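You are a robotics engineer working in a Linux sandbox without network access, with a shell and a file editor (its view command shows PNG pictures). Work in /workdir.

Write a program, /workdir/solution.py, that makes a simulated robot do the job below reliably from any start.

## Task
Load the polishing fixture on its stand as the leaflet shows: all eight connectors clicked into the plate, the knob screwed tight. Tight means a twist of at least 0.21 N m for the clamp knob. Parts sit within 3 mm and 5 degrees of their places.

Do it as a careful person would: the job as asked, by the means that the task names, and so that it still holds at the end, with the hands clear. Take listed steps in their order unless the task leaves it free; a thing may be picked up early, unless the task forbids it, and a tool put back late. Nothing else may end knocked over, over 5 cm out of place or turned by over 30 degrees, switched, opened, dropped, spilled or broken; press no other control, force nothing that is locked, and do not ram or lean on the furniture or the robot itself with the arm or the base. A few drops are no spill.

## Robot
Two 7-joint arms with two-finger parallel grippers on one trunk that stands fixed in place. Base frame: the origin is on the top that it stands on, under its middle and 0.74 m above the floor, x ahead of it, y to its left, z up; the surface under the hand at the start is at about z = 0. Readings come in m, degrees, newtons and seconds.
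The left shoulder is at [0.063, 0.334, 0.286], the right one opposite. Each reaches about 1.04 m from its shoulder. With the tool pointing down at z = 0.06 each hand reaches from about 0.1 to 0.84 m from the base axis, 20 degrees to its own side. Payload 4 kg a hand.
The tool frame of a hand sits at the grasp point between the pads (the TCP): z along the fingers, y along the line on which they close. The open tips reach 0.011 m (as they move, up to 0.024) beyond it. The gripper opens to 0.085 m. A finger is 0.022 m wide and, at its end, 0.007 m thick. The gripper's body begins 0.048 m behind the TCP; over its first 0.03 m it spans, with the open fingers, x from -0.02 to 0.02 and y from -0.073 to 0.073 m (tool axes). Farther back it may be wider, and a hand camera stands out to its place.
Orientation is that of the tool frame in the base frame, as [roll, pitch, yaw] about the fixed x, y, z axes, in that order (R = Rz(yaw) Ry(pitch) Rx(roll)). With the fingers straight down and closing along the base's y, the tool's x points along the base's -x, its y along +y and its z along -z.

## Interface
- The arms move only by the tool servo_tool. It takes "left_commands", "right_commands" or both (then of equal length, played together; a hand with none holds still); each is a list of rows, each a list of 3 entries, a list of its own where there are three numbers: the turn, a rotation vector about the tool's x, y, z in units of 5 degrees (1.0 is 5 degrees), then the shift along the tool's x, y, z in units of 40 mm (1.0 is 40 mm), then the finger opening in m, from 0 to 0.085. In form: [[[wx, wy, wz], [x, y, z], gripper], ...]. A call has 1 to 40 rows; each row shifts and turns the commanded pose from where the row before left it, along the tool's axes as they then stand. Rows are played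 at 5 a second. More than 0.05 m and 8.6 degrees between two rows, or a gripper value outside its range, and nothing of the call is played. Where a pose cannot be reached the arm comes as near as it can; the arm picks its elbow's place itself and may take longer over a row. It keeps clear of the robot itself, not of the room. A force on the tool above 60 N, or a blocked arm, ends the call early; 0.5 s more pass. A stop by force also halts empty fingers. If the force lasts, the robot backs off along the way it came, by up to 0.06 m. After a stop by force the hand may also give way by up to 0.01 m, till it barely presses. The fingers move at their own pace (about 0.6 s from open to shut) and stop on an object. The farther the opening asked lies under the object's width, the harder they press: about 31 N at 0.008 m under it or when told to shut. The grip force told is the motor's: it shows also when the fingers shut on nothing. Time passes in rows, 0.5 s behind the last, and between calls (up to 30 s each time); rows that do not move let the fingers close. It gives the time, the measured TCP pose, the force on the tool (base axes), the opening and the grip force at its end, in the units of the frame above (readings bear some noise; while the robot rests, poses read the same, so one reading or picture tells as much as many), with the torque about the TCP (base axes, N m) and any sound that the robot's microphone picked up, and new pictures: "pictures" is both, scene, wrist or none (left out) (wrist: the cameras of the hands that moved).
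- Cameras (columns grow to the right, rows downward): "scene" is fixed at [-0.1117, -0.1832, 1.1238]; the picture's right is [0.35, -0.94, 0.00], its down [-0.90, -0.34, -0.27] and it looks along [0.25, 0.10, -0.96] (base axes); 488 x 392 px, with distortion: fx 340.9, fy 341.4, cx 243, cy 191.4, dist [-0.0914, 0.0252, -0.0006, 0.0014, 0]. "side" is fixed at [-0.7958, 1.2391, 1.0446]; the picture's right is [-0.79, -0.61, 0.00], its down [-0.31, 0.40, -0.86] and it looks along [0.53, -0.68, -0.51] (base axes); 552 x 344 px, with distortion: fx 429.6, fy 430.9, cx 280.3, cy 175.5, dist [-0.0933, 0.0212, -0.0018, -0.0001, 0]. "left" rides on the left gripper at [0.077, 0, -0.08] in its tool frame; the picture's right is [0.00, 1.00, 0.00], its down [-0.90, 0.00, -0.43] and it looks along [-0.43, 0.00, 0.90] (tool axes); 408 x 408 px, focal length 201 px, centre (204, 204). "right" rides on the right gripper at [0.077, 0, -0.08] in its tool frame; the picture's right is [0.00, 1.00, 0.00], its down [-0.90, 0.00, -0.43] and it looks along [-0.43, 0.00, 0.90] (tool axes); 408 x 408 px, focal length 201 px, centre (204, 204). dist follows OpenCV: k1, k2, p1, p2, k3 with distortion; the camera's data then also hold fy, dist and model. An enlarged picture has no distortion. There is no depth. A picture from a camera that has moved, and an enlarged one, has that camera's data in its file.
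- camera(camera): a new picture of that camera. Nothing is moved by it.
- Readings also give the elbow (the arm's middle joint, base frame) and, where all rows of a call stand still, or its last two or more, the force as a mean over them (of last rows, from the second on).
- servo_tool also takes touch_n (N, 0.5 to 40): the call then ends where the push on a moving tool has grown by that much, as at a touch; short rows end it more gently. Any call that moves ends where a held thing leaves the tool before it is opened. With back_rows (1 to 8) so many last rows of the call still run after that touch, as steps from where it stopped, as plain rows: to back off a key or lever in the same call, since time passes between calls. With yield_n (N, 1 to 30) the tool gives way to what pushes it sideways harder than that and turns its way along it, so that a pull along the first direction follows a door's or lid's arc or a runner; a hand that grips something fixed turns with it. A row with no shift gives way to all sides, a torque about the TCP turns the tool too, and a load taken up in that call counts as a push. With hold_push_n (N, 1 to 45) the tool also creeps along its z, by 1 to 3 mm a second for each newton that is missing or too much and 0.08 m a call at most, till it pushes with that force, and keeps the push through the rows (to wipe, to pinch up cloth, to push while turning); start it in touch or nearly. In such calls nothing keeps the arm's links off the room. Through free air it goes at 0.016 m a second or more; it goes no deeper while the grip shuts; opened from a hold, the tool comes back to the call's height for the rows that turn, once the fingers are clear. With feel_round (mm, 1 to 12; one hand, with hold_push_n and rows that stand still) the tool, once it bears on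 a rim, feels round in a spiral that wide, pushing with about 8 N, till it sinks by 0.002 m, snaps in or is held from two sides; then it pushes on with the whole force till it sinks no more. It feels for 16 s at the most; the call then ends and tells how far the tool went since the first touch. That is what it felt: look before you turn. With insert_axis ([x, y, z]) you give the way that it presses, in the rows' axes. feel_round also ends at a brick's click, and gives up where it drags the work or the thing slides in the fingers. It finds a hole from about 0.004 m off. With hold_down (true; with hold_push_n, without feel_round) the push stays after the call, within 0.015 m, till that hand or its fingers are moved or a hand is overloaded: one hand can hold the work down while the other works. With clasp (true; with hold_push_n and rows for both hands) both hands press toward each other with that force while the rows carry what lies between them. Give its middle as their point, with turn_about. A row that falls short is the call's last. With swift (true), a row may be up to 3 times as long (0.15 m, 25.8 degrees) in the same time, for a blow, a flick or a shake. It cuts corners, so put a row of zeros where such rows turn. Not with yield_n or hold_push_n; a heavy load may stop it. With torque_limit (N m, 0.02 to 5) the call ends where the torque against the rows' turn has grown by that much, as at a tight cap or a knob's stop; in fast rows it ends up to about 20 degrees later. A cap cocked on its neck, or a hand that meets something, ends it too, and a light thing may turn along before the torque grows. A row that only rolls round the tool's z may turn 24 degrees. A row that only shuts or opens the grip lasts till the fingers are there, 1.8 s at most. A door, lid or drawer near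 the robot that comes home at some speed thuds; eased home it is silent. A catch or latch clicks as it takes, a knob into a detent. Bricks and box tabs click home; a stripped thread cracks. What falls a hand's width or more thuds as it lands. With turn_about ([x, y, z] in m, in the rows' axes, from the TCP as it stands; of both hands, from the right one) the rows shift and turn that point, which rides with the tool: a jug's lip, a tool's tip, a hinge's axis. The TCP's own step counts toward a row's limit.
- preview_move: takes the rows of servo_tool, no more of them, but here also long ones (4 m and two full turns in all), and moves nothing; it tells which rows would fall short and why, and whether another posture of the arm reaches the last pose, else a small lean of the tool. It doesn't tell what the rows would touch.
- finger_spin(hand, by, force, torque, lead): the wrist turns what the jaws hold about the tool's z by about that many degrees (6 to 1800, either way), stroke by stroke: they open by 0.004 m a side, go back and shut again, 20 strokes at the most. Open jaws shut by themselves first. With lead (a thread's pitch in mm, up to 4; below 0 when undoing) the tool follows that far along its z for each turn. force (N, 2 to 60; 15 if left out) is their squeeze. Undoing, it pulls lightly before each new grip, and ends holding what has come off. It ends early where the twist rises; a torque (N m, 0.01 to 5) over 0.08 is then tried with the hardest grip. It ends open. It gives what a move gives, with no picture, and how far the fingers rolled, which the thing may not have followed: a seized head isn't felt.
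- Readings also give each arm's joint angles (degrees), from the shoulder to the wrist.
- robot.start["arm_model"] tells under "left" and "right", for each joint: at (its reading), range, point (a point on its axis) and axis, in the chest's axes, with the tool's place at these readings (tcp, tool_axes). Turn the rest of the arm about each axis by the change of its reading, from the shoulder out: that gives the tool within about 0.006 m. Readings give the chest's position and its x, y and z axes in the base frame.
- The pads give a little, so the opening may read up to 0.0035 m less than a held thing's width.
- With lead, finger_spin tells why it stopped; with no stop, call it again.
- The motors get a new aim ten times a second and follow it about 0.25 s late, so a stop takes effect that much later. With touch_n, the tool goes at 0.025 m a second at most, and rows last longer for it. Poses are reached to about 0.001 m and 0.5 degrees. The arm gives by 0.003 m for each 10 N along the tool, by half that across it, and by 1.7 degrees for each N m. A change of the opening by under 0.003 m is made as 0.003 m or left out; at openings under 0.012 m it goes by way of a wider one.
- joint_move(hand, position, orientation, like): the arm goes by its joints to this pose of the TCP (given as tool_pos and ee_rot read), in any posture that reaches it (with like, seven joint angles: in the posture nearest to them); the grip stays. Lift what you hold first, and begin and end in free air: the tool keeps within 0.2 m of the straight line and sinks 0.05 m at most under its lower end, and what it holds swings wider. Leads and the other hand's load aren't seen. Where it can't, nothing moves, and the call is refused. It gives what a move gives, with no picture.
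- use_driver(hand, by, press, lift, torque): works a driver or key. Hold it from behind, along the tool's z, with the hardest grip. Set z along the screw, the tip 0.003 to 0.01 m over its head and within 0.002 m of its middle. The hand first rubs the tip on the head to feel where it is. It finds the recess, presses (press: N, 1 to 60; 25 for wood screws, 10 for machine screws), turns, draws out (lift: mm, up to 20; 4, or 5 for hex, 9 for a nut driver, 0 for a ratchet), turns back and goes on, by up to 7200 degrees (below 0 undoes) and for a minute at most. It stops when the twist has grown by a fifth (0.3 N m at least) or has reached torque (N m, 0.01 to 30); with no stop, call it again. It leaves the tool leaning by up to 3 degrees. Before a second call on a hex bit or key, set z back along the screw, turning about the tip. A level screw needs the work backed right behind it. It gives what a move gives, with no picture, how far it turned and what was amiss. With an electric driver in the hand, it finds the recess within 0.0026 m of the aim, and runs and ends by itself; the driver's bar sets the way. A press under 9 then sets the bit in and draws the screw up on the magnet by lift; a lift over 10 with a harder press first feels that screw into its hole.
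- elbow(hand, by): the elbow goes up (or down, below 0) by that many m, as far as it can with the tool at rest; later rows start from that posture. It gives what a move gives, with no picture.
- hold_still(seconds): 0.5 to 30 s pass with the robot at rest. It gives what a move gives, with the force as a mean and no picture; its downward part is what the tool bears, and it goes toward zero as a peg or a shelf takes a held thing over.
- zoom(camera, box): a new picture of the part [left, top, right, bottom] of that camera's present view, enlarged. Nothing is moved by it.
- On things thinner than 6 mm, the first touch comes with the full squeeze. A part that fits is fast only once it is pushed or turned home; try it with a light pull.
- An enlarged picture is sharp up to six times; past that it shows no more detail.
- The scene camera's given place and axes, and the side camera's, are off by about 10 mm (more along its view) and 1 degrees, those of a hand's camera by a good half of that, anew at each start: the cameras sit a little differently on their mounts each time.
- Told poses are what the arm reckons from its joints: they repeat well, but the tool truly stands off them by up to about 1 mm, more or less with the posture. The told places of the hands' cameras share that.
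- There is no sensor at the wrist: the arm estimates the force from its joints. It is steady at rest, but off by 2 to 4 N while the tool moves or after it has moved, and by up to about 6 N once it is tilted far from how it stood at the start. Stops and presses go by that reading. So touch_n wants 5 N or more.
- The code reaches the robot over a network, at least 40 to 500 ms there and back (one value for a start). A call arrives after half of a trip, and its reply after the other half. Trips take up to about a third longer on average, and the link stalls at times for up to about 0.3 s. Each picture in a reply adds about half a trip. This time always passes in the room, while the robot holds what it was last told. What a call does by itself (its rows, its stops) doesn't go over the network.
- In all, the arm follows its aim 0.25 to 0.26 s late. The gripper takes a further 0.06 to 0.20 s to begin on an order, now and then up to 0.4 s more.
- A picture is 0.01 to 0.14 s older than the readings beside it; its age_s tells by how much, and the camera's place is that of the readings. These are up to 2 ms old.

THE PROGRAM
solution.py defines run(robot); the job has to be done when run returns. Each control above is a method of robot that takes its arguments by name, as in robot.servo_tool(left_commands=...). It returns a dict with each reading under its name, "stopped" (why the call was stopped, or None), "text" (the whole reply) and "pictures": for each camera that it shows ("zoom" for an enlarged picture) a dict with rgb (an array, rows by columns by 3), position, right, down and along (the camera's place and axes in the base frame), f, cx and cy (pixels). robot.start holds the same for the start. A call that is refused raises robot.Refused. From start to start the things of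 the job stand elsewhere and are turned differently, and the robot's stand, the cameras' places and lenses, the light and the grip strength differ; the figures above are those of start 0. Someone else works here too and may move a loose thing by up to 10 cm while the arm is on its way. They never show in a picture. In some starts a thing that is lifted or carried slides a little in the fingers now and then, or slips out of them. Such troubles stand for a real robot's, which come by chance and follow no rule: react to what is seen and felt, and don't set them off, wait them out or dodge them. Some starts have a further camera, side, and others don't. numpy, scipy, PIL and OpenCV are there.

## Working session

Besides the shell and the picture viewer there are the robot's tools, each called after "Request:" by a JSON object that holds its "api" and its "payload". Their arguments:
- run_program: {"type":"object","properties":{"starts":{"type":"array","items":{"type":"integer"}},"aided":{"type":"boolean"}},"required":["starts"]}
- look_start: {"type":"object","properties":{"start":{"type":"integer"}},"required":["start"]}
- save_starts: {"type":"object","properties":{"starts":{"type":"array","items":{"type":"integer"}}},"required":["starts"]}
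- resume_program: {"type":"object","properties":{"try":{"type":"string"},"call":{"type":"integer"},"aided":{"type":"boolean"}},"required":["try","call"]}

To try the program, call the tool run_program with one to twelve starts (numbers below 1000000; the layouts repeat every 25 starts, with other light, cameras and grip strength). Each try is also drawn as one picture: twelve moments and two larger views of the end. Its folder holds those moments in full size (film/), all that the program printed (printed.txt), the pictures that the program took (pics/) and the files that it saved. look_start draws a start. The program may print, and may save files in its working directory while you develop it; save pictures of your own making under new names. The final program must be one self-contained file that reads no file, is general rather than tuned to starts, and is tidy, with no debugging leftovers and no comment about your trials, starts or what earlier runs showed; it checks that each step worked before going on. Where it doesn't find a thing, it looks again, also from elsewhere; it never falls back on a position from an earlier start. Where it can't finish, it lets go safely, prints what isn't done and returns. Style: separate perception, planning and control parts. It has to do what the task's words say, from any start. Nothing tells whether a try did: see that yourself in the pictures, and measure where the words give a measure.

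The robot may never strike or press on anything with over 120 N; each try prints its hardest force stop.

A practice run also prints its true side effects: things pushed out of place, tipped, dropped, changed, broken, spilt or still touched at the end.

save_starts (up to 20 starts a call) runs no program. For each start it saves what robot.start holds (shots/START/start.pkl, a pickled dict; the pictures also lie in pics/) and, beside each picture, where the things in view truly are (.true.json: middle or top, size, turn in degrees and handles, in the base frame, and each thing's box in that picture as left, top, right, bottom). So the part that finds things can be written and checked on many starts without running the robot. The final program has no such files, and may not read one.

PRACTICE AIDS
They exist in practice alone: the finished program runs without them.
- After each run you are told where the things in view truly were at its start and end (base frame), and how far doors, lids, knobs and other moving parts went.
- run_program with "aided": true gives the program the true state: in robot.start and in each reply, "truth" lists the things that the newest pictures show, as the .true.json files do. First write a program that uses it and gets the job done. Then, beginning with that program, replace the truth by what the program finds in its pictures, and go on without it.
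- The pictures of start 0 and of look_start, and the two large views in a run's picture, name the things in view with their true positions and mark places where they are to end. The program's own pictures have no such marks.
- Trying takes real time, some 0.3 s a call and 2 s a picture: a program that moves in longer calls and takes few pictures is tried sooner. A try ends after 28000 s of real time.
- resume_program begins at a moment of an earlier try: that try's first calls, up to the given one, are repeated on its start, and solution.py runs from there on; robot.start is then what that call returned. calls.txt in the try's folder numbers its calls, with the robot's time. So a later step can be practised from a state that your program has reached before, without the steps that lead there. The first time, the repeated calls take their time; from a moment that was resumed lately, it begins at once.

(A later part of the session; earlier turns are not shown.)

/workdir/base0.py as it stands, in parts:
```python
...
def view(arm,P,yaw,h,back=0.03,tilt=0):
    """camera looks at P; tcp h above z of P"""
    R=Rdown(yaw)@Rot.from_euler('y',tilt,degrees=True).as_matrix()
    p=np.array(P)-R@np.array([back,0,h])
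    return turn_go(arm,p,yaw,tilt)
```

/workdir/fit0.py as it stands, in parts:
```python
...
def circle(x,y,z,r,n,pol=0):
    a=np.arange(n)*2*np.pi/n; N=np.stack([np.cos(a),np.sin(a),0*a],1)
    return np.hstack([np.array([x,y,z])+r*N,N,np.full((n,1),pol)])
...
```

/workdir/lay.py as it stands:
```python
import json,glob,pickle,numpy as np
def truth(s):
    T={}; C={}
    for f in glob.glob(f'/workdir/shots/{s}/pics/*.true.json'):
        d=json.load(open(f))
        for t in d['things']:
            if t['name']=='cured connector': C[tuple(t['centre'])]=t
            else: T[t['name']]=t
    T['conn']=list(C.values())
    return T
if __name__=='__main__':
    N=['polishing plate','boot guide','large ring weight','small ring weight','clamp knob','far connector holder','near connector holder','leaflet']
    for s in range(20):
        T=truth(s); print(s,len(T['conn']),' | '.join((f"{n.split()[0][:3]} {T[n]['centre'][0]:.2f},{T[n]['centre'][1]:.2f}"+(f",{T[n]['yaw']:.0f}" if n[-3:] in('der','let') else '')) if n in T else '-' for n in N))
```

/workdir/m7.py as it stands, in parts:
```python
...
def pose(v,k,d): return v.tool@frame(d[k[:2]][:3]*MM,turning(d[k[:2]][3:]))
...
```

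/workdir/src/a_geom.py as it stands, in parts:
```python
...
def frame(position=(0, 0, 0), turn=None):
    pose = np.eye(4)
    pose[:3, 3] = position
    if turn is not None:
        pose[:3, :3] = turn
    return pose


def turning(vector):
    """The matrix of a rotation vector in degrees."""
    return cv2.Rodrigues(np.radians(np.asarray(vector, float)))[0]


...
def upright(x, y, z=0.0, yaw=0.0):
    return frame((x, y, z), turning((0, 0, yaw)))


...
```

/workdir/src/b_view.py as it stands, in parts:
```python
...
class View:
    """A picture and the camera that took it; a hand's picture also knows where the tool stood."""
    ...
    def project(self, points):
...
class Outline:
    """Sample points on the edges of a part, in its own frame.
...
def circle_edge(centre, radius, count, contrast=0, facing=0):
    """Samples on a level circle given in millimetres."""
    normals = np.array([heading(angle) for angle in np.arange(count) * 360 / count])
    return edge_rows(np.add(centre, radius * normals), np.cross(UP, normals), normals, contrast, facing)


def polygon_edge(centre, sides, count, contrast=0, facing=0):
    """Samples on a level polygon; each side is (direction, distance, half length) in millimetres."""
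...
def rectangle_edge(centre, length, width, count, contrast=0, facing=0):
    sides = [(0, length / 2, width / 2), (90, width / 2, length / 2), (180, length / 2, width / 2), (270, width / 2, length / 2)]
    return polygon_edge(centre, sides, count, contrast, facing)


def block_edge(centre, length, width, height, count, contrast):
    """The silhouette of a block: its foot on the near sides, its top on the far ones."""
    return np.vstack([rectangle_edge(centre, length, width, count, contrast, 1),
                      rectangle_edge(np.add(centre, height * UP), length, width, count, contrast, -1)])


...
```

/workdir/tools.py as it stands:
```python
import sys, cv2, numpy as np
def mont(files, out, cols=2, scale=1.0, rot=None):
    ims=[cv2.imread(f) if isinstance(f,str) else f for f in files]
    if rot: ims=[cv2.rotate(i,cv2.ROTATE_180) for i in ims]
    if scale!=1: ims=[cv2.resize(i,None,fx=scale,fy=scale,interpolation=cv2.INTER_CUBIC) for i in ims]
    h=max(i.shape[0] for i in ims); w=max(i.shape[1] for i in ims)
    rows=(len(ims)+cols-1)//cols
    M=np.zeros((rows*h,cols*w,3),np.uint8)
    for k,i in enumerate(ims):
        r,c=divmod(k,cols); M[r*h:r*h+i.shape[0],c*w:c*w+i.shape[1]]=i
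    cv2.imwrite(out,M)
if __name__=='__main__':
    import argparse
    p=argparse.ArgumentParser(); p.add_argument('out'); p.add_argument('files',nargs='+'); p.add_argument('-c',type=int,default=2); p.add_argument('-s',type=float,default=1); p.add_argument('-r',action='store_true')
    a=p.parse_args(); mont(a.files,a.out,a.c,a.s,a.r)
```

View /workdir/v/a.png

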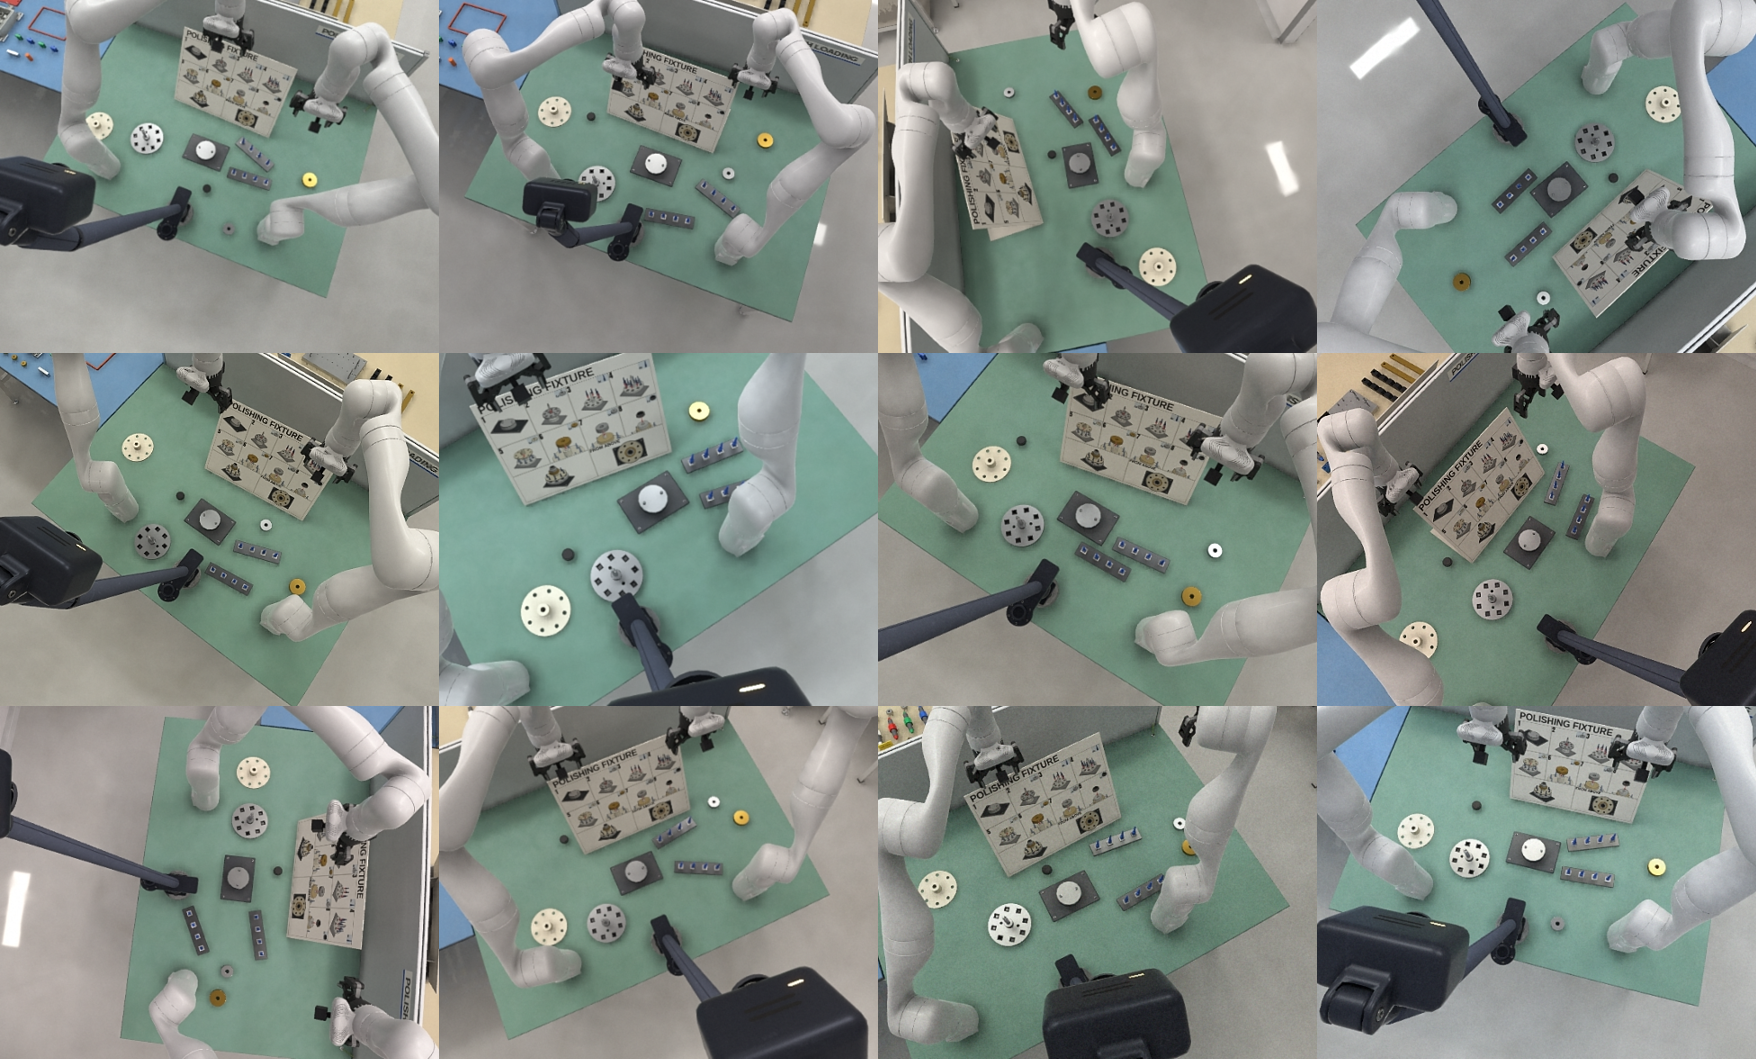

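View /workdir/v/b.png

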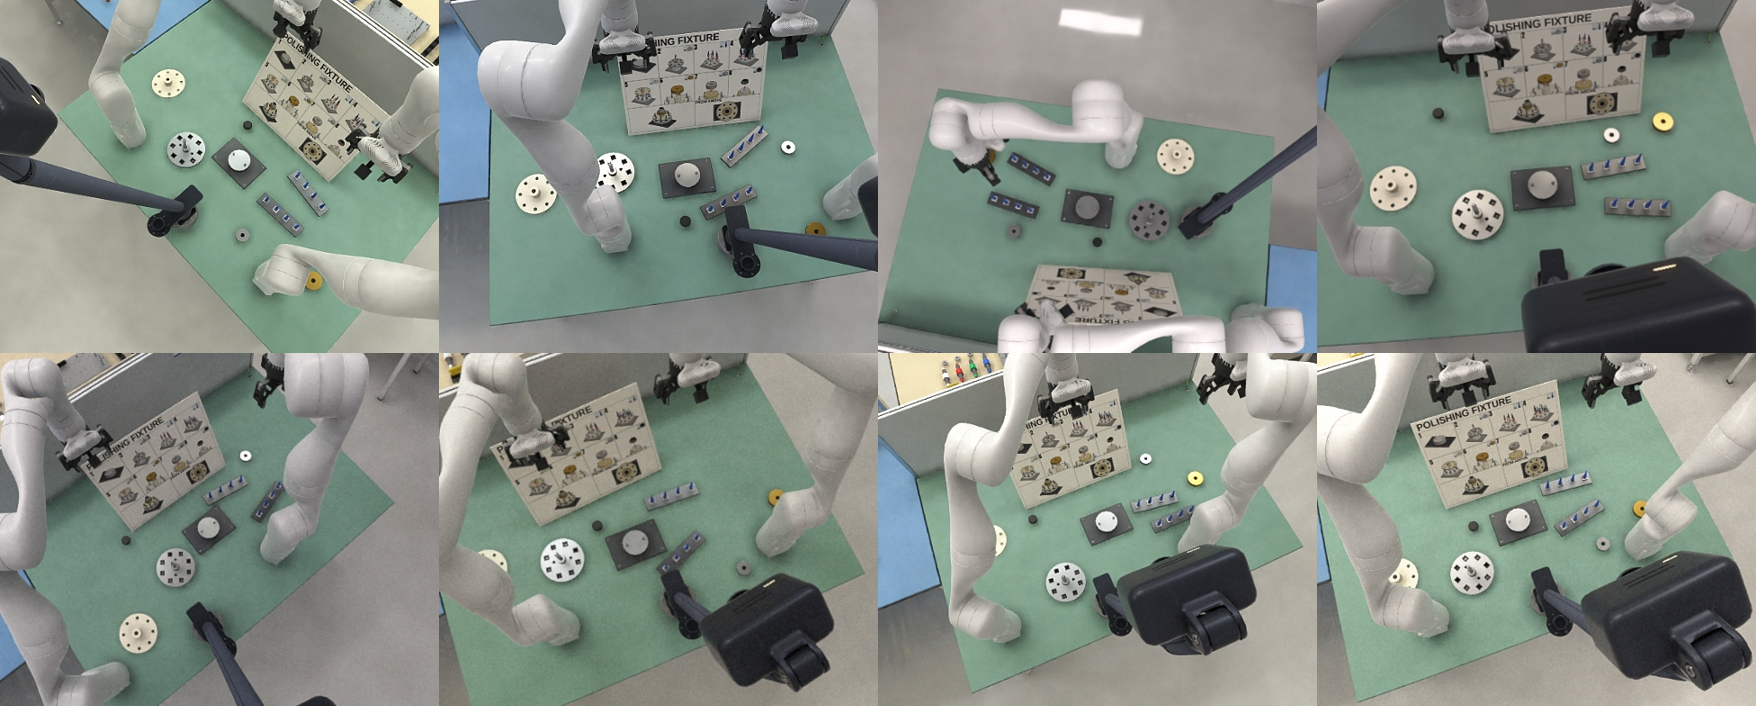

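```bash
cd /workdir; python3 -c "
import pickle,cv2,numpy as np
from tools import mont
L=pickle.load(open('runs/004_start0/log.pkl','rb'))
print([(i,e['tag'],e['pic']['rgb'].shape[0],round(e['pic']['f'])) for i,e in enumerate(L)])
print(pickle.load(open('cal0.pkl','rb')))
ims=[cv2.resize(e['pic']['rgb'][...,::-1],(220,220),interpolation=cv2.INTER_AREA) for e in L]
for i,m in enumerate(ims): cv2.putText(m,str(i),(3,14),0,.5,(0,0,255),1)
mont(ims,'v/a.png',8)
"; cat m3.py | head -60
```

```text
[(0, 'plate', 408, 684), (1, 'plate', 408, 679), (2, 'plate', 408, 679), (3, 'full', 408, 201), (4, 'plate', 408, 679), (5, 'plate', 408, 1027), (6, 'plate', 408, 595), (7, 'post', 408, 1027), (8, 'socket', 408, 1208), (9, 'socket', 408, 1208), (10, 'socket', 408, 1208), (11, 'plate', 408, 657), (12, 'post', 408, 1067), (13, 'plate', 408, 657), (14, 'post', 408, 1125), (15, 'post', 408, 1208), (16, 'guide', 408, 805), (17, 'full', 408, 201), (18, 'guide', 408, 668), (19, 'guide', 408, 1208), (20, 'guide', 408, 702), (21, 'guide', 408, 1208), (22, 'stand', 408, 391), (23, 'stand', 408, 978), (24, 'stand', 408, 395), (25, 'stand', 408, 990), (26, 'stand', 408, 363), (27, 'stand', 408, 903), (28, 'full', 408, 201), (29, 'knob', 408, 1208), (30, 'full', 408, 201), (31, 'knob', 408, 1208), (32, 'full', 408, 201), (33, 'holder', 408, 382), (34, 'conn', 408, 1081), (35, 'conn', 408, 1208), (36, 'holder', 408, 365), (37, 'conn', 408, 1095), (38, 'conn', 408, 733), (39, 'conn', 408, 1208), (40, 'conn', 408, 714), (41, 'conn', 408, 1208), (42, 'conn', 408, 955), (43, 'holder', 408, 442), (44, 'ring', 408, 821), (45, 'full', 408, 201), (46, 'sring', 408, 1208), (47, 'full', 408, 201)]
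{'c0': np.float64(0.7158467407037319), 'c1': np.float64(-1.6867402386312937), 'c2': np.float64(2.5667528760889198), 'c3': np.float64(0.5585713821602479), 'c4': np.float64(-0.3081585347260272), 'c5': np.float64(-0.7416322354396293), 'pp': -0.5}
from fit0 import *
from tools import mont
L=pickle.load(open('runs/004_start0/log.pkl','rb')); C=['c%d'%i for i in range(6)]
base=pickle.load(open('cal0.pkl','rb'))
def fl(M,f): return np.hstack([M,np.full((len(M),1),f)])
def sub(idx,model,p0,stages,show):
    V=[L[i] for i in idx]; p=dict(base,**p0)
    vs=['v%d%s'%(k,a) for k in range(len(V)) for a in 'xyz']; p.update({k:0 for k in vs}); pr={k:(0,.05) for k in vs}
    for free,ws in stages[:-1]: p,cs=solve(V,model,p,free,ws,verbose=False)
    free,ws=stages[-1]; p,cs=solve(V,model,p,free+vs,ws,pr,verbose=False); print({k:round(float(p[k]),2) for k in free})
    return [draw(V[k],cs[k],model(p,V[k]),1.2) for k in show]
def tri(obs):
    A=np.zeros((3,3)); b=np.zeros(3)
    for i,uv in obs:
        c=cam(L[i],[base[k] for k in C]); d=c[1]@np.array([(uv[0]-c[3])/c[2],(uv[1]-c[4])/c[2],1]); d/=np.linalg.norm(d); M=np.eye(3)-np.outer(d,d); A+=M; b+=M@c[0]
    return np.linalg.solve(A,b)*1000
def m(x,y,col,row,s=367/408): return ((x-col*367)/s,(y-row*367)/s)
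print('pin',tri([(23,m(142,1189,0,3)),(25,m(807,1352,2,3)),(27,m(1546,1355,4,3))]),tri([(23,m(145,1416,0,3)),(25,m(1027,1355,2,3)),(27,m(1762,1356,4,3))]))
print('corner',tri([(22,m(1607-367*0+-65,773,4,2)),(24,m(424,1212,1,3)),(26,m(1145,1203,3,3))]))
ims=[]
def poly(z,r,n=16,k=3):
    o=[]
    for i in range(n):
        a=2*np.pi*(i+.5)/n; N=np.array([np.cos(a),np.sin(a),0]); T=np.array([-N[1],N[0],0])
        for u in np.linspace(-.6,.6,k): o.append(list(N*r*np.cos(np.pi/n)+T*u*r*np.sin(np.pi/n)+[0,0,z])+list(N)+[0])
    return np.array(o)
def stand(p,v):
    o=[fl(rect(0,0,p['zb'],p['a'],p['b'],12,1,.9),-1),fl(rect(0,0,0,p['a'],p['b'],12,1,.9),1),fl(poly(p['zp'],p['rp']),0)]
    for s in (1,-1): o.append(fl(circle(s*26,0,p['zn'],p['rn'],12),0))
    return place(np.vstack(o),p['x'],p['y'],p['yaw'])
if __name__=='__main__':
    ims+=sub([22,23,24,25,26,27],stand,dict(x=218,y=-2,yaw=-85,zb=7,a=150,b=110,zp=32,rp=35,zn=41,rn=2.7),[(['x','y','yaw','zb','zp','rp','a','b'],[14,10,6]),(['x','y','yaw','zb','zp','rp','a','b','zn','rn'],[4,3,2])],[0,1,4,5])
    def holder(p,v):
        o=[fl(rect(0,0,p['zb'],170,44,12,1,.9),-1),fl(rect(0,0,0,170,44,12,1,.9),1)]
        for k in (-1.5,-.5,.5,1.5): o+=[fl(rect(k*p['d'],0,p['zs'],p['a'],p['b'],5,-1),0),fl(circle(k*p['d'],0,p['zc'],p['rc'],8),0)]
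        return place(np.vstack(o),p['x'],p['y'],p['yaw'])
    ims+=sub([33,34,36,37,38,40,42,43],holder,dict(x=218,y=-194,yaw=-86,zb=8,d=42,zs=17,a=16,b=15,zc=63,rc=1.5),[(['x','y','yaw','zb','zs','a','b'],[10,6,4]),(['x','y','yaw','zb','zs','a','b','d','zc','rc'],[4,3,2])],[0,1,3,5])
    def knob(p,v): return place(np.vstack([fl(circle(0,0,p['z1'],p['r1'],30),0),fl(circle(0,0,0,p['r0'],40),1),fl(circle(0,0,p['z2'],p['r0'],40),-1)]),p['x'],p['y'],0)
    ims+=sub([29,31],knob,dict(x=122,y=-59,z1=18,r1=13,r0=16,z2=12),[(['x','y'],[10,6]),(['x','y','r1','r0','z2'],[4,3])],[0,1])
    def ring(p,v): return place(np.vstack([fl(circle(0,0,14,p['r1'],40),0),fl(circle(0,0,14,p['r0'],30),0)]),p['x'],p['y'],0)
    ims+=sub([46],ring,dict(x=12,y=-189,r1=21,r0=6.5),[(['x','y'],[12,6]),(['x','y','r1','r0'],[4,3])],[0])
    mont(ims,'v/a.png',4)
```

View /workdir/v/a.png

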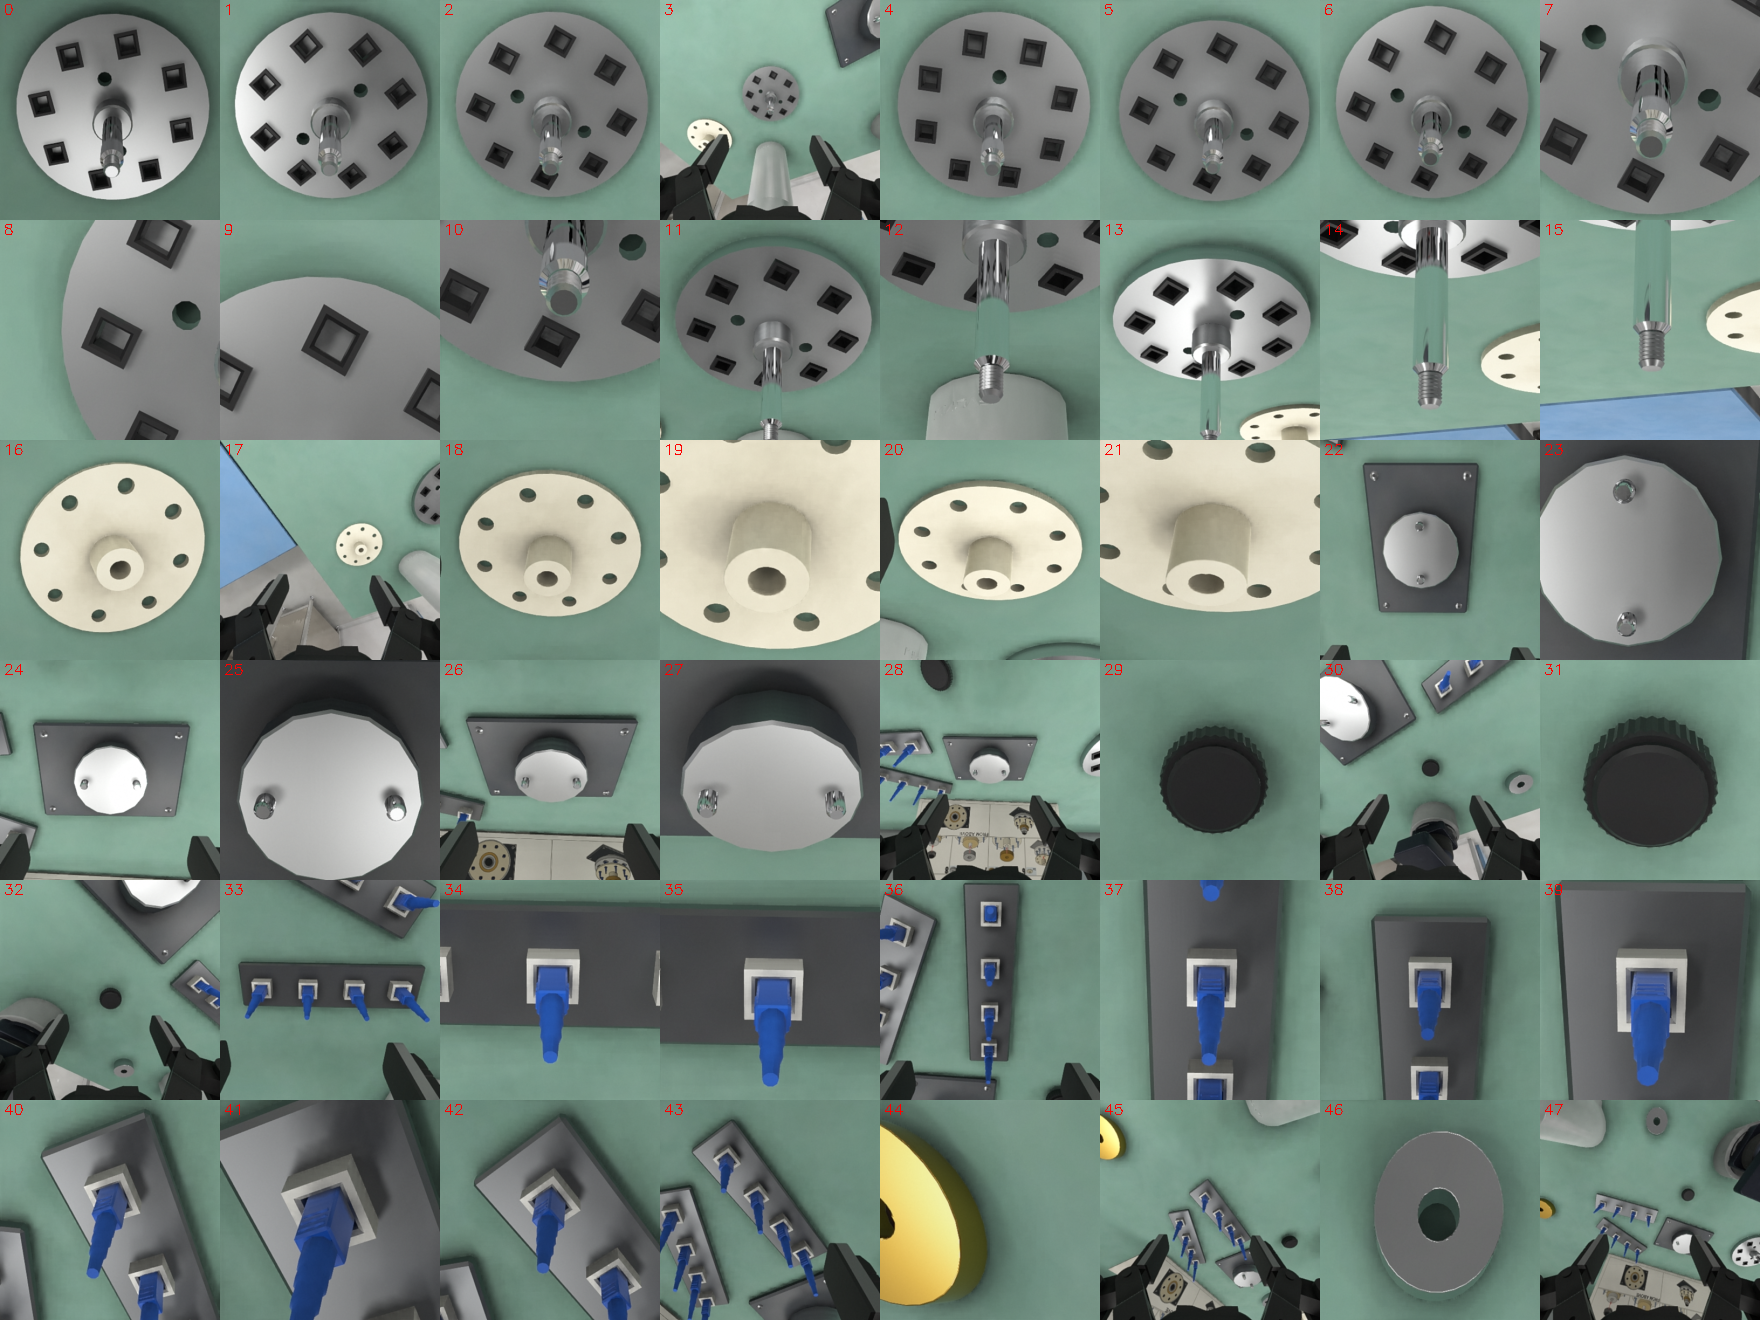

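```bash
cd /workdir; grep -n "block_edge" m*.py | head; cat m5.py | head -40; python3 -c "
import pickle; print(pickle.load(open('cals.pkl','rb')))"; cat runs/008_start0/calls.txt | head -20
```

```text
from fit0 import *
def fl(M,f): return np.hstack([M,np.full((len(M),1),f)])
def model(p,v):
    o=[fl(circle(0,0,p['zt'],64.92,60),-1)]
    for k in range(8):
        a=np.radians(22.5+45*k); x,y=48*np.cos(a),48*np.sin(a)
        o+=[fl(rect(x,y,p['zt'],15.22,14.2,4,1),1),fl(rect(x,y,p['zt']+3,15.22,14.2,4,1),-1)]
    for s in (1,-1): o.append(fl(circle(s*26,0,p['zt'],4.58,14,1),0))
    return place(np.vstack(o),p['x'],p['y'],p['yaw'])
C=['c%d'%i for i in range(6)]; out={}
for s in (0,3,11):
  L=pickle.load(open(f'runs/008_start{s}/log.pkl','rb')); t=[t for t in L[-1]['truth'] if t['name']=='polishing plate'][0]
  for side in ('left','right'):
    V=[e for e in L if e['tag']=='plate' and e['side']==side]
    par=dict(x=t['centre'][0]*1000,y=t['centre'][1]*1000,yaw=t['yaw'],zt=10,pp=-.5,**{k:0 for k in C})
    pr={k:(0,5 if i<3 else .6) for i,k in enumerate(C)}
    par,_=solve(V,model,par,C,[22,14,8,5],pr,verbose=False)
    par,_=solve(V,model,par,['x','y','yaw','zt']+C,[4,3],pr,verbose=False)
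    vs=['v%d%s'%(k,a) for k in range(len(V)) for a in 'xyz']; par.update({k:0 for k in vs}); pr.update({k:(0,.3) for k in vs})
    par,cs=solve(V,model,par,['x','y','yaw','zt']+C+vs,[2,2],pr,verbose=False)
    print(s,side,t['centre'],t['yaw'],[round(float(par[k]),2) for k in ['x','y','yaw','zt']+C],round(max(abs(par[k]) for k in vs),2)); out[s,side]=[par[k] for k in C]
pickle.dump(out,open('cals.pkl','wb'))
{(0, 'left'): [np.float64(0.8137526617717229), np.float64(-1.467518601530081), np.float64(1.9590175234039626), np.float64(0.556585275096337), np.float64(-0.33017125180060425), np.float64(-0.7181994296412976)], (0, 'right'): [np.float64(3.911694954096961), np.float64(-0.20775333777908), np.float64(6.926109734080143), np.float64(-0.3261746211768205), np.float64(-0.34441182621287164), np.float64(-0.5138315073203192)], (3, 'left'): [np.float64(-2.2359064951452727), np.float64(-0.53343836378469), np.float64(-6.734592905049008), np.float64(-0.23519923059942538), np.float64(0.5625274443044038), np.float64(0.38350274527297307)], (3, 'right'): [np.float64(-1.6337918449892699), np.float64(-4.887002694381032), np.float64(-5.2504780736411325), np.float64(0.4749750373818225), np.float64(0.38966225907928603), np.float64(-0.30496686729414496)], (11, 'left'): [np.float64(4.862635485406649), np.float64(3.661762667316197), np.float64(-10.038028117181462), np.float64(0.4783572878120603), np.float64(-0.47171299915379566), np.float64(0.43864977363777075)], (11, 'right'): [np.float64(-1.0127731974225656), np.float64(1.754746714998019), np.float64(-3.5643815735123), np.float64(0.04917855705295671), np.float64(-0.2903210268722098), np.float64(0.5196245789586523)]}
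1 0.1 s zoom
2 0.1 s zoom
3 0.2 s camera
4 0.3 s zoom
5 0.4 s zoom
6 0.4 s camera
7 3.4 s servo_tool
8 5.2 s servo_tool
9 5.2 s zoom
10 8.4 s servo_tool
11 8.5 s zoom
12 11.5 s servo_tool
13 11.5 s zoom
14 14.9 s servo_tool
15 14.9 s zoom
16 16.7 s servo_tool
17 16.8 s zoom
18 16.9 s zoom
19 16.9 s zoom
20 17.0 s camera
```

```bash
cd /workdir; python3 -c "
import pickle,cv2,numpy as np
from tools import mont
L=pickle.load(open('runs/008_start0/log.pkl','rb'))
print([(i,e['tag'],e['side'][0],round(e['pic']['f']),e['gap']) for i,e in enumerate(L)])
L=[e for e in L if e['side']=='left' and e['tag'] not in('plate',)][:12]
ims=[e['pic']['rgb'][...,::-1].copy() for e in L]
for e,m in zip(L,ims): cv2.putText(m,e['tag']+' %.1f'%(e['gap']*1000),(3,14),0,.5,(0,0,255),1)
mont(ims,'v/a.png',4)
"
```

```text
Traceback (most recent call last):
  File "<string>", line 5, in <module>
    print([(i,e['tag'],e['side'][0],round(e['pic']['f']),e['gap']) for i,e in enumerate(L)])
                       ~~~~~~~~~^^^
IndexError: string index out of range
```

View /workdir/v/a.png

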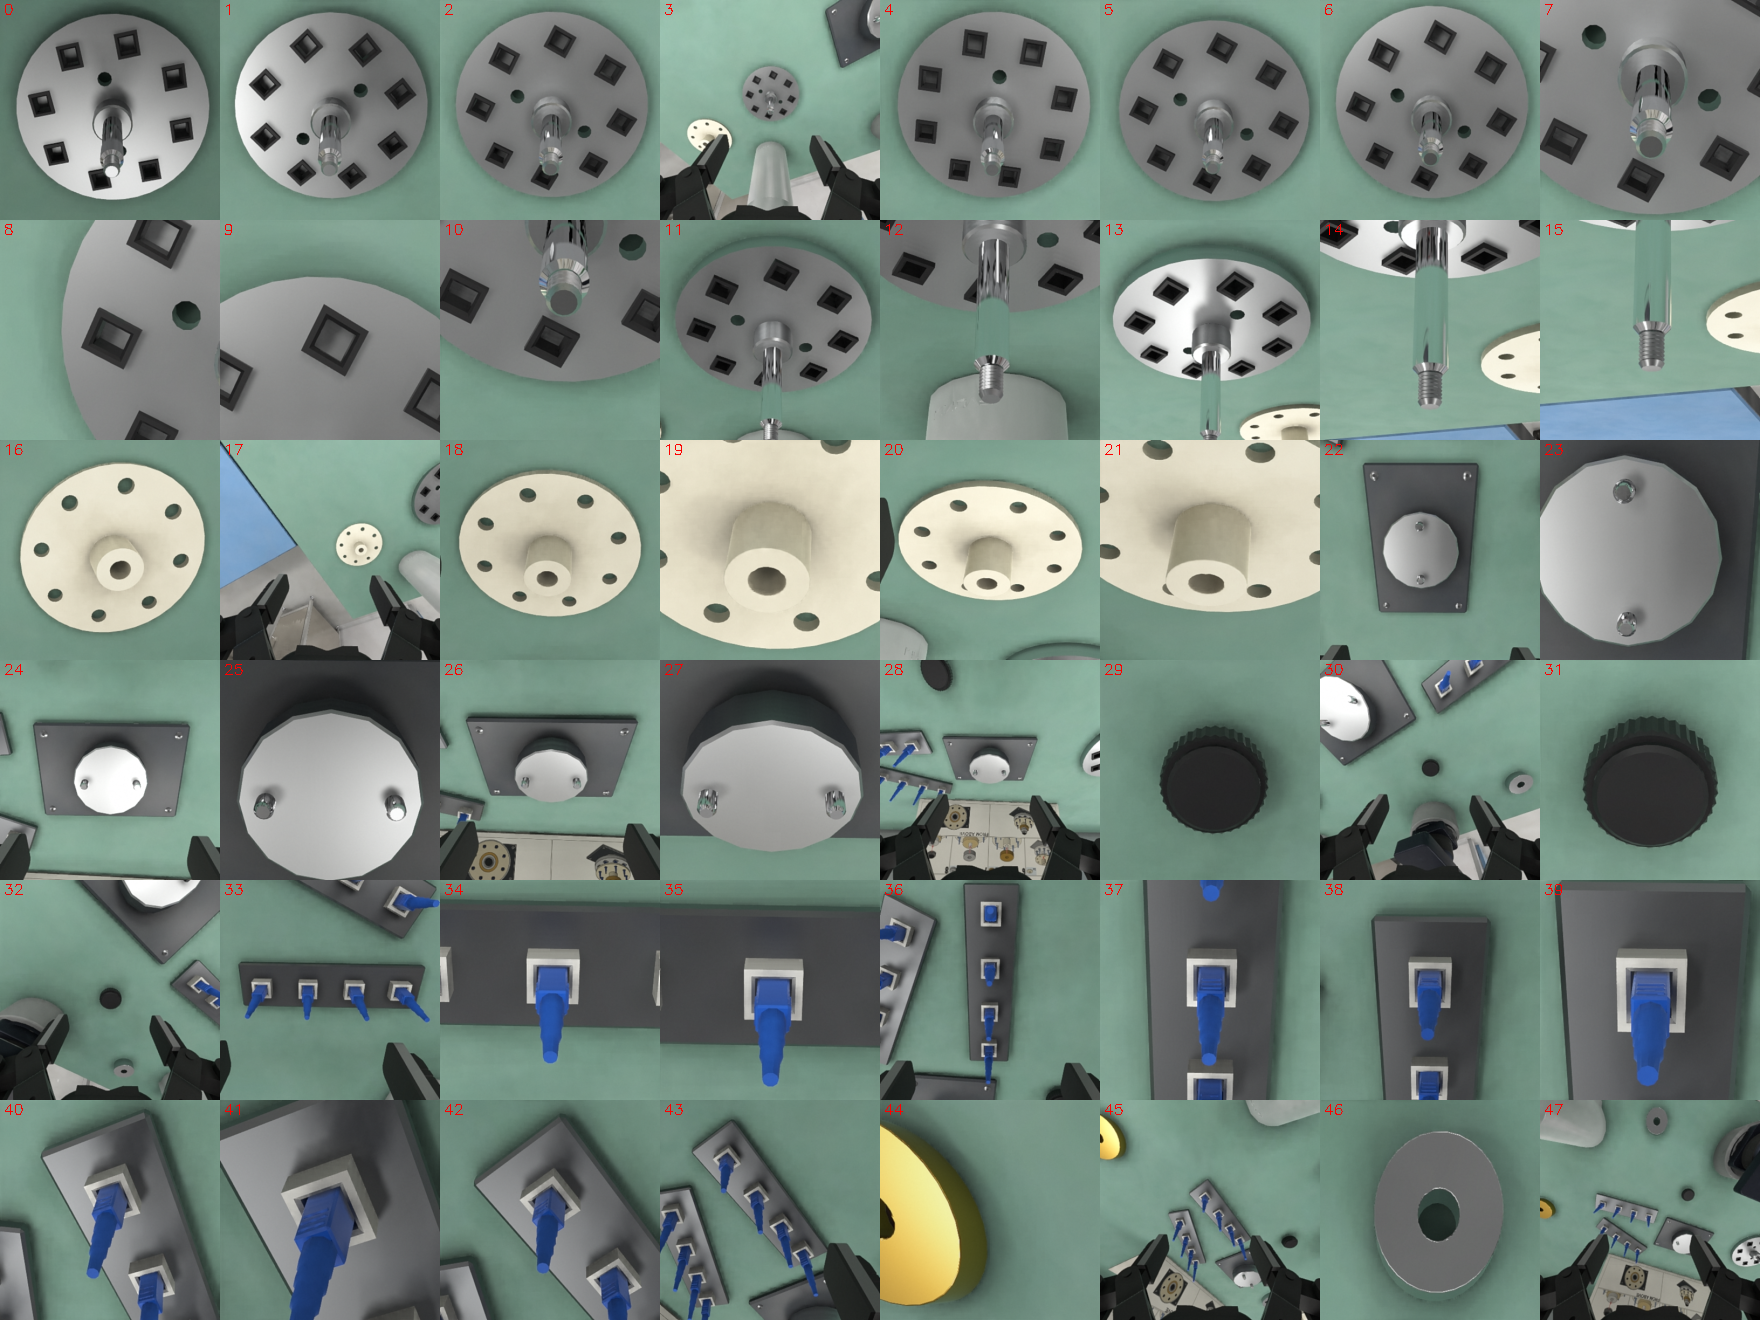

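```bash
cd /workdir; python3 -c "
import pickle,cv2,numpy as np
from tools import mont
L=pickle.load(open('runs/008_start0/log.pkl','rb'))[:-1]
print([(i,e['tag'],e['side'][0],round(e['pic']['f']),e['gap']) for i,e in enumerate(L)])
L=[e for e in L if e['side']=='left' and e['tag'] not in('plate',)]
L=[e for e in L if e['pic']['f']<300][:5]+L[:2]
ims=[e['pic']['rgb'][...,::-1].copy() for e in L]
for e,m in zip(L,ims): cv2.putText(m,e['tag']+' %.1f'%(e['gap']*1000),(3,14),0,.5,(0,0,255),1)
mont(ims,'v/c.png',4)
"
```

```text
[(0, 'start', 'l', 684, 0.0851), (1, 'start', 'l', 684, 0.0851), (2, 'startfull', 'l', 201, 0.0851), (3, 'start', 'r', 684, 0.0851), (4, 'start', 'r', 684, 0.0851), (5, 'startfull', 'r', 201, 0.0851), (6, 'plate', 'l', 720, 0.0851), (7, 'plate', 'l', 768, 0.0851), (8, 'plate', 'l', 720, 0.0851), (9, 'plate', 'l', 600, 0.0851), (10, 'plate', 'l', 838, 0.0851), (11, 'open', 'l', 684, 0.0851), (12, 'open', 'l', 684, 0.0851), (13, 'openfull', 'l', 201, 0.0851), (14, 'shut', 'l', 684, 0.0), (15, 'reopen', 'l', 684, 0.0851), (16, 'reopen', 'l', 684, 0.0851), (17, 'reopenfull', 'l', 201, 0.0851), (18, 'plate', 'r', 714, 0.0851), (19, 'plate', 'r', 714, 0.0851), (20, 'plate', 'r', 714, 0.0851), (21, 'plate', 'r', 613, 0.0851), (22, 'plate', 'r', 782, 0.0851), (23, 'open', 'r', 684, 0.0851), (24, 'open', 'r', 684, 0.0851), (25, 'openfull', 'r', 201, 0.0851), (26, 'shut', 'r', 684, 0.0), (27, 'reopen', 'r', 684, 0.0848), (28, 'reopen', 'r', 684, 0.0848), (29, 'reopenfull', 'r', 201, 0.0848)]
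```

View /workdir/v/c.png

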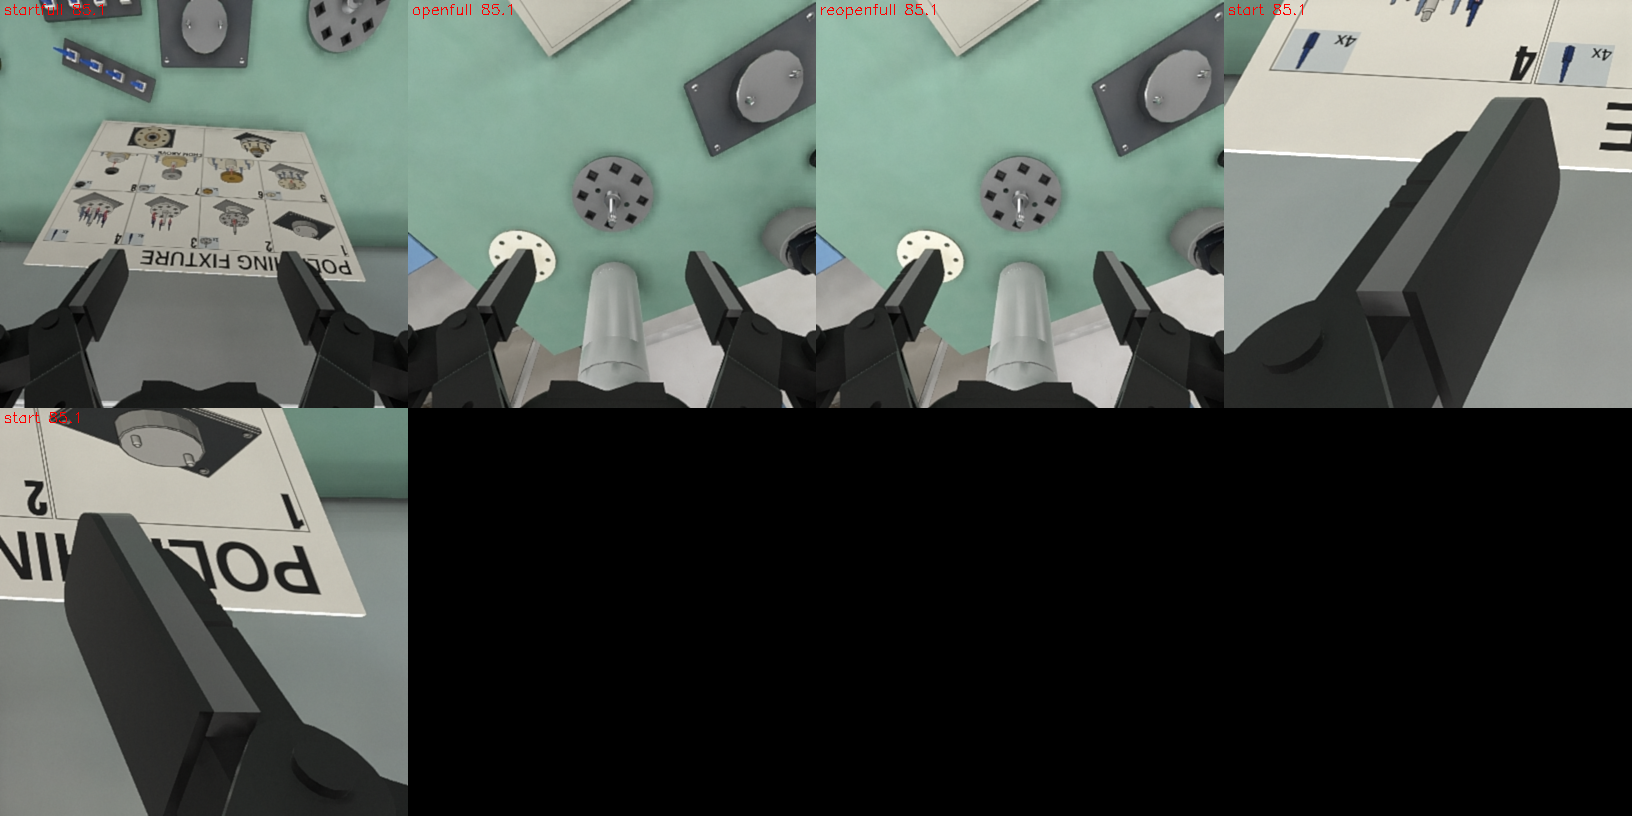

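```bash
cd /workdir; python3 - <<'E'
from lay import truth
import collections
S=collections.defaultdict(set)
for s in range(20):
    for n,t in truth(s).items():
        for u in (t if n=='conn' else [t]): S[n].add(tuple(u['size']))
print(dict(S))
E
cat > dev.py <<'E'
import pickle,glob,time,sys,os
import numpy as np,cv2
from tools import mont
np.set_printoptions(precision=2,suppress=True,linewidth=170)
def load(*names):
    g=sys._getframe(1).f_globals
    for n in names:
        f=glob.glob(f'/workdir/src/{n}_*.py')[0]; exec(compile(open(f).read(),f,'exec'),g)
def draw(g,view,outline,pose,w=2,scale=1.0,im=None):
    im=cv2.resize(np.clip(view.image[...,::-1],0,255).astype(np.uint8),None,fx=scale,fy=scale,interpolation=cv2.INTER_CUBIC) if im is None else im
    i,n,f,ok=g['find_edges'](view,outline,pose,w); p=view.project(g['apply'](pose,outline.points[i]))
    good=ok&(np.abs(np.sum((p-f)*n,1))<.8)
    for a,o in zip(p,good): cv2.circle(im,tuple(np.round(((a+.5)*scale-.5)*16).astype(int)),16,(0,255,0) if o else (0,0,255),-1,cv2.LINE_AA,4)
    return im
def fitdims(g,views,make,pose,p,free,windows=(6,4,3,2,2)):
    from scipy.optimize import least_squares
    p=dict(p); d=np.zeros(3+3*len(views))
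    def at(d,k): return g['frame'](pose[:3,3]+np.array([d[0],d[1],0])*1e-3+d[3+3*k:6+3*k]*1e-3,g['turning']((0,0,d[2]))@pose[:3,:3])
    for w in windows:
        E=[g['find_edges'](v,make(p),at(d,k),w) for k,v in enumerate(views)]
        def res(x):
            o=make(dict(p,**dict(zip(free,x)))); dd=x[len(free):]
            return np.concatenate([np.sum((v.project(g['apply'](at(dd,k),o.points[i]))-f)*n,1)[ok] for k,(v,(i,n,f,ok)) in enumerate(zip(views,E))]+[dd[3:]/.15])
        r=least_squares(res,np.concatenate([[p[k] for k in free],d]),loss='cauchy',f_scale=max(.3,w/6),max_nfev=8)
        p.update(zip(free,r.x)); d=r.x[len(free):]
    print({k:round(float(p[k]),2) for k in free},d[:3],'med',round(np.median(np.abs(r.fun)),2))
    return p,[at(d,k) for k in range(len(views))]
E
cat > m8.py <<'E'
from dev import *
load('a','b'); G=globals()
L=pickle.load(open('runs/004_start0/log.pkl','rb')); c=pickle.load(open('cals.pkl','rb'))[0,'left']
M=CAMERA_MOUNT@frame(np.array(c[:3])*MM,turning(c[3:])); V=[View(e['pic'],M) for e in L]
ims=[]
def stand(p): return Outline(block_edge((0,0,0),p['a'],p['b'],p['zb'],14,1),polygon_edge((0,0,p['zp']),[(a,p['rp'],p['rp']*.2) for a in np.arange(16)*22.5+11.25],3,-1))
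idx=[22,23,24,25,26,27,28]
p,P=fitdims(G,[V[i] for i in idx],stand,upright(.2557,.0002,0,-89.9),dict(a=160,b=110,zb=8,zp=30,rp=36.5),['a','b','zb','zp','rp'],(12,8,4,3,2))
ims+=[draw(G,V[i],stand(p),P[k]) for k,i in enumerate(idx[:4])]
def holder(p): return Outline(block_edge((0,0,0),p['a'],p['b'],p['zb'],10,0),*[rectangle_edge((k*42,0,p['zc']),p['ca'],p['cb'],4,-1,-1) for k in(-1.5,-.5,.5,1.5)],*[rectangle_edge((k*42,0,p['zb']),p['ca'],p['cb'],4,-1,1) for k in(-1.5,-.5,.5,1.5)])
idx=[33,34,36,37,38,40,42,43]
p,P=fitdims(G,[V[i] for i in idx],holder,upright(.218,-.194,0,-86),dict(a=170,b=44,zb=8,zc=17,ca=16.75,cb=15.75),['a','b','zb','zc','ca','cb'],(10,6,4,3,2))
ims+=[draw(G,V[i],holder(p),P[k]) for k,i in enumerate(idx[:6])]
def knob(p): return Outline(circle_edge((0,0,p['z1']),p['r1'],40,1,-1),circle_edge((0,0,p['z0']),p['r0'],40,1,1))
idx=[29,31]
p,P=fitdims(G,[V[i] for i in idx],knob,upright(.122,-.059),dict(z1=15,r1=15.5,z0=1,r0=15.7),['z1','r1','z0','r0'],(12,8,4,3,2))
ims+=[draw(G,V[i],knob(p),P[k]) for k,i in enumerate(idx)]
mont(ims,'v/a.png',4)
E
python3 m8.py
```

```text
{'polishing plate': {(0.13, 0.13, 0.095)}, 'boot guide': {(0.124, 0.124, 0.029)}, 'large ring weight': {(0.056, 0.056, 0.014)}, 'small ring weight': {(0.042, 0.042, 0.014)}, 'clamp knob': {(0.032, 0.032, 0.018)}, 'leaflet': {(0.42, 0.193, 0.265)}, 'far connector holder': {(0.17, 0.044, 0.017)}, 'near connector holder': {(0.17, 0.044, 0.017)}, 'conn': {(0.009, 0.008, 0.055)}}
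{'a': 160.47, 'b': 110.32, 'zb': 4.5, 'zp': 27.13, 'rp': 37.41} [0.28 0.02 0.05] med 0.13
{'a': 167.89, 'b': 43.52, 'zb': 7.43, 'zc': 16.64, 'ca': 16.66, 'cb': 15.72} [ 0.45  0.64 -0.24] med 0.18
{'z1': 13.01, 'r1': 15.79, 'z0': 5.77, 'r0': 15.87} [-0.41  0.39  5.43] med 0.67
```

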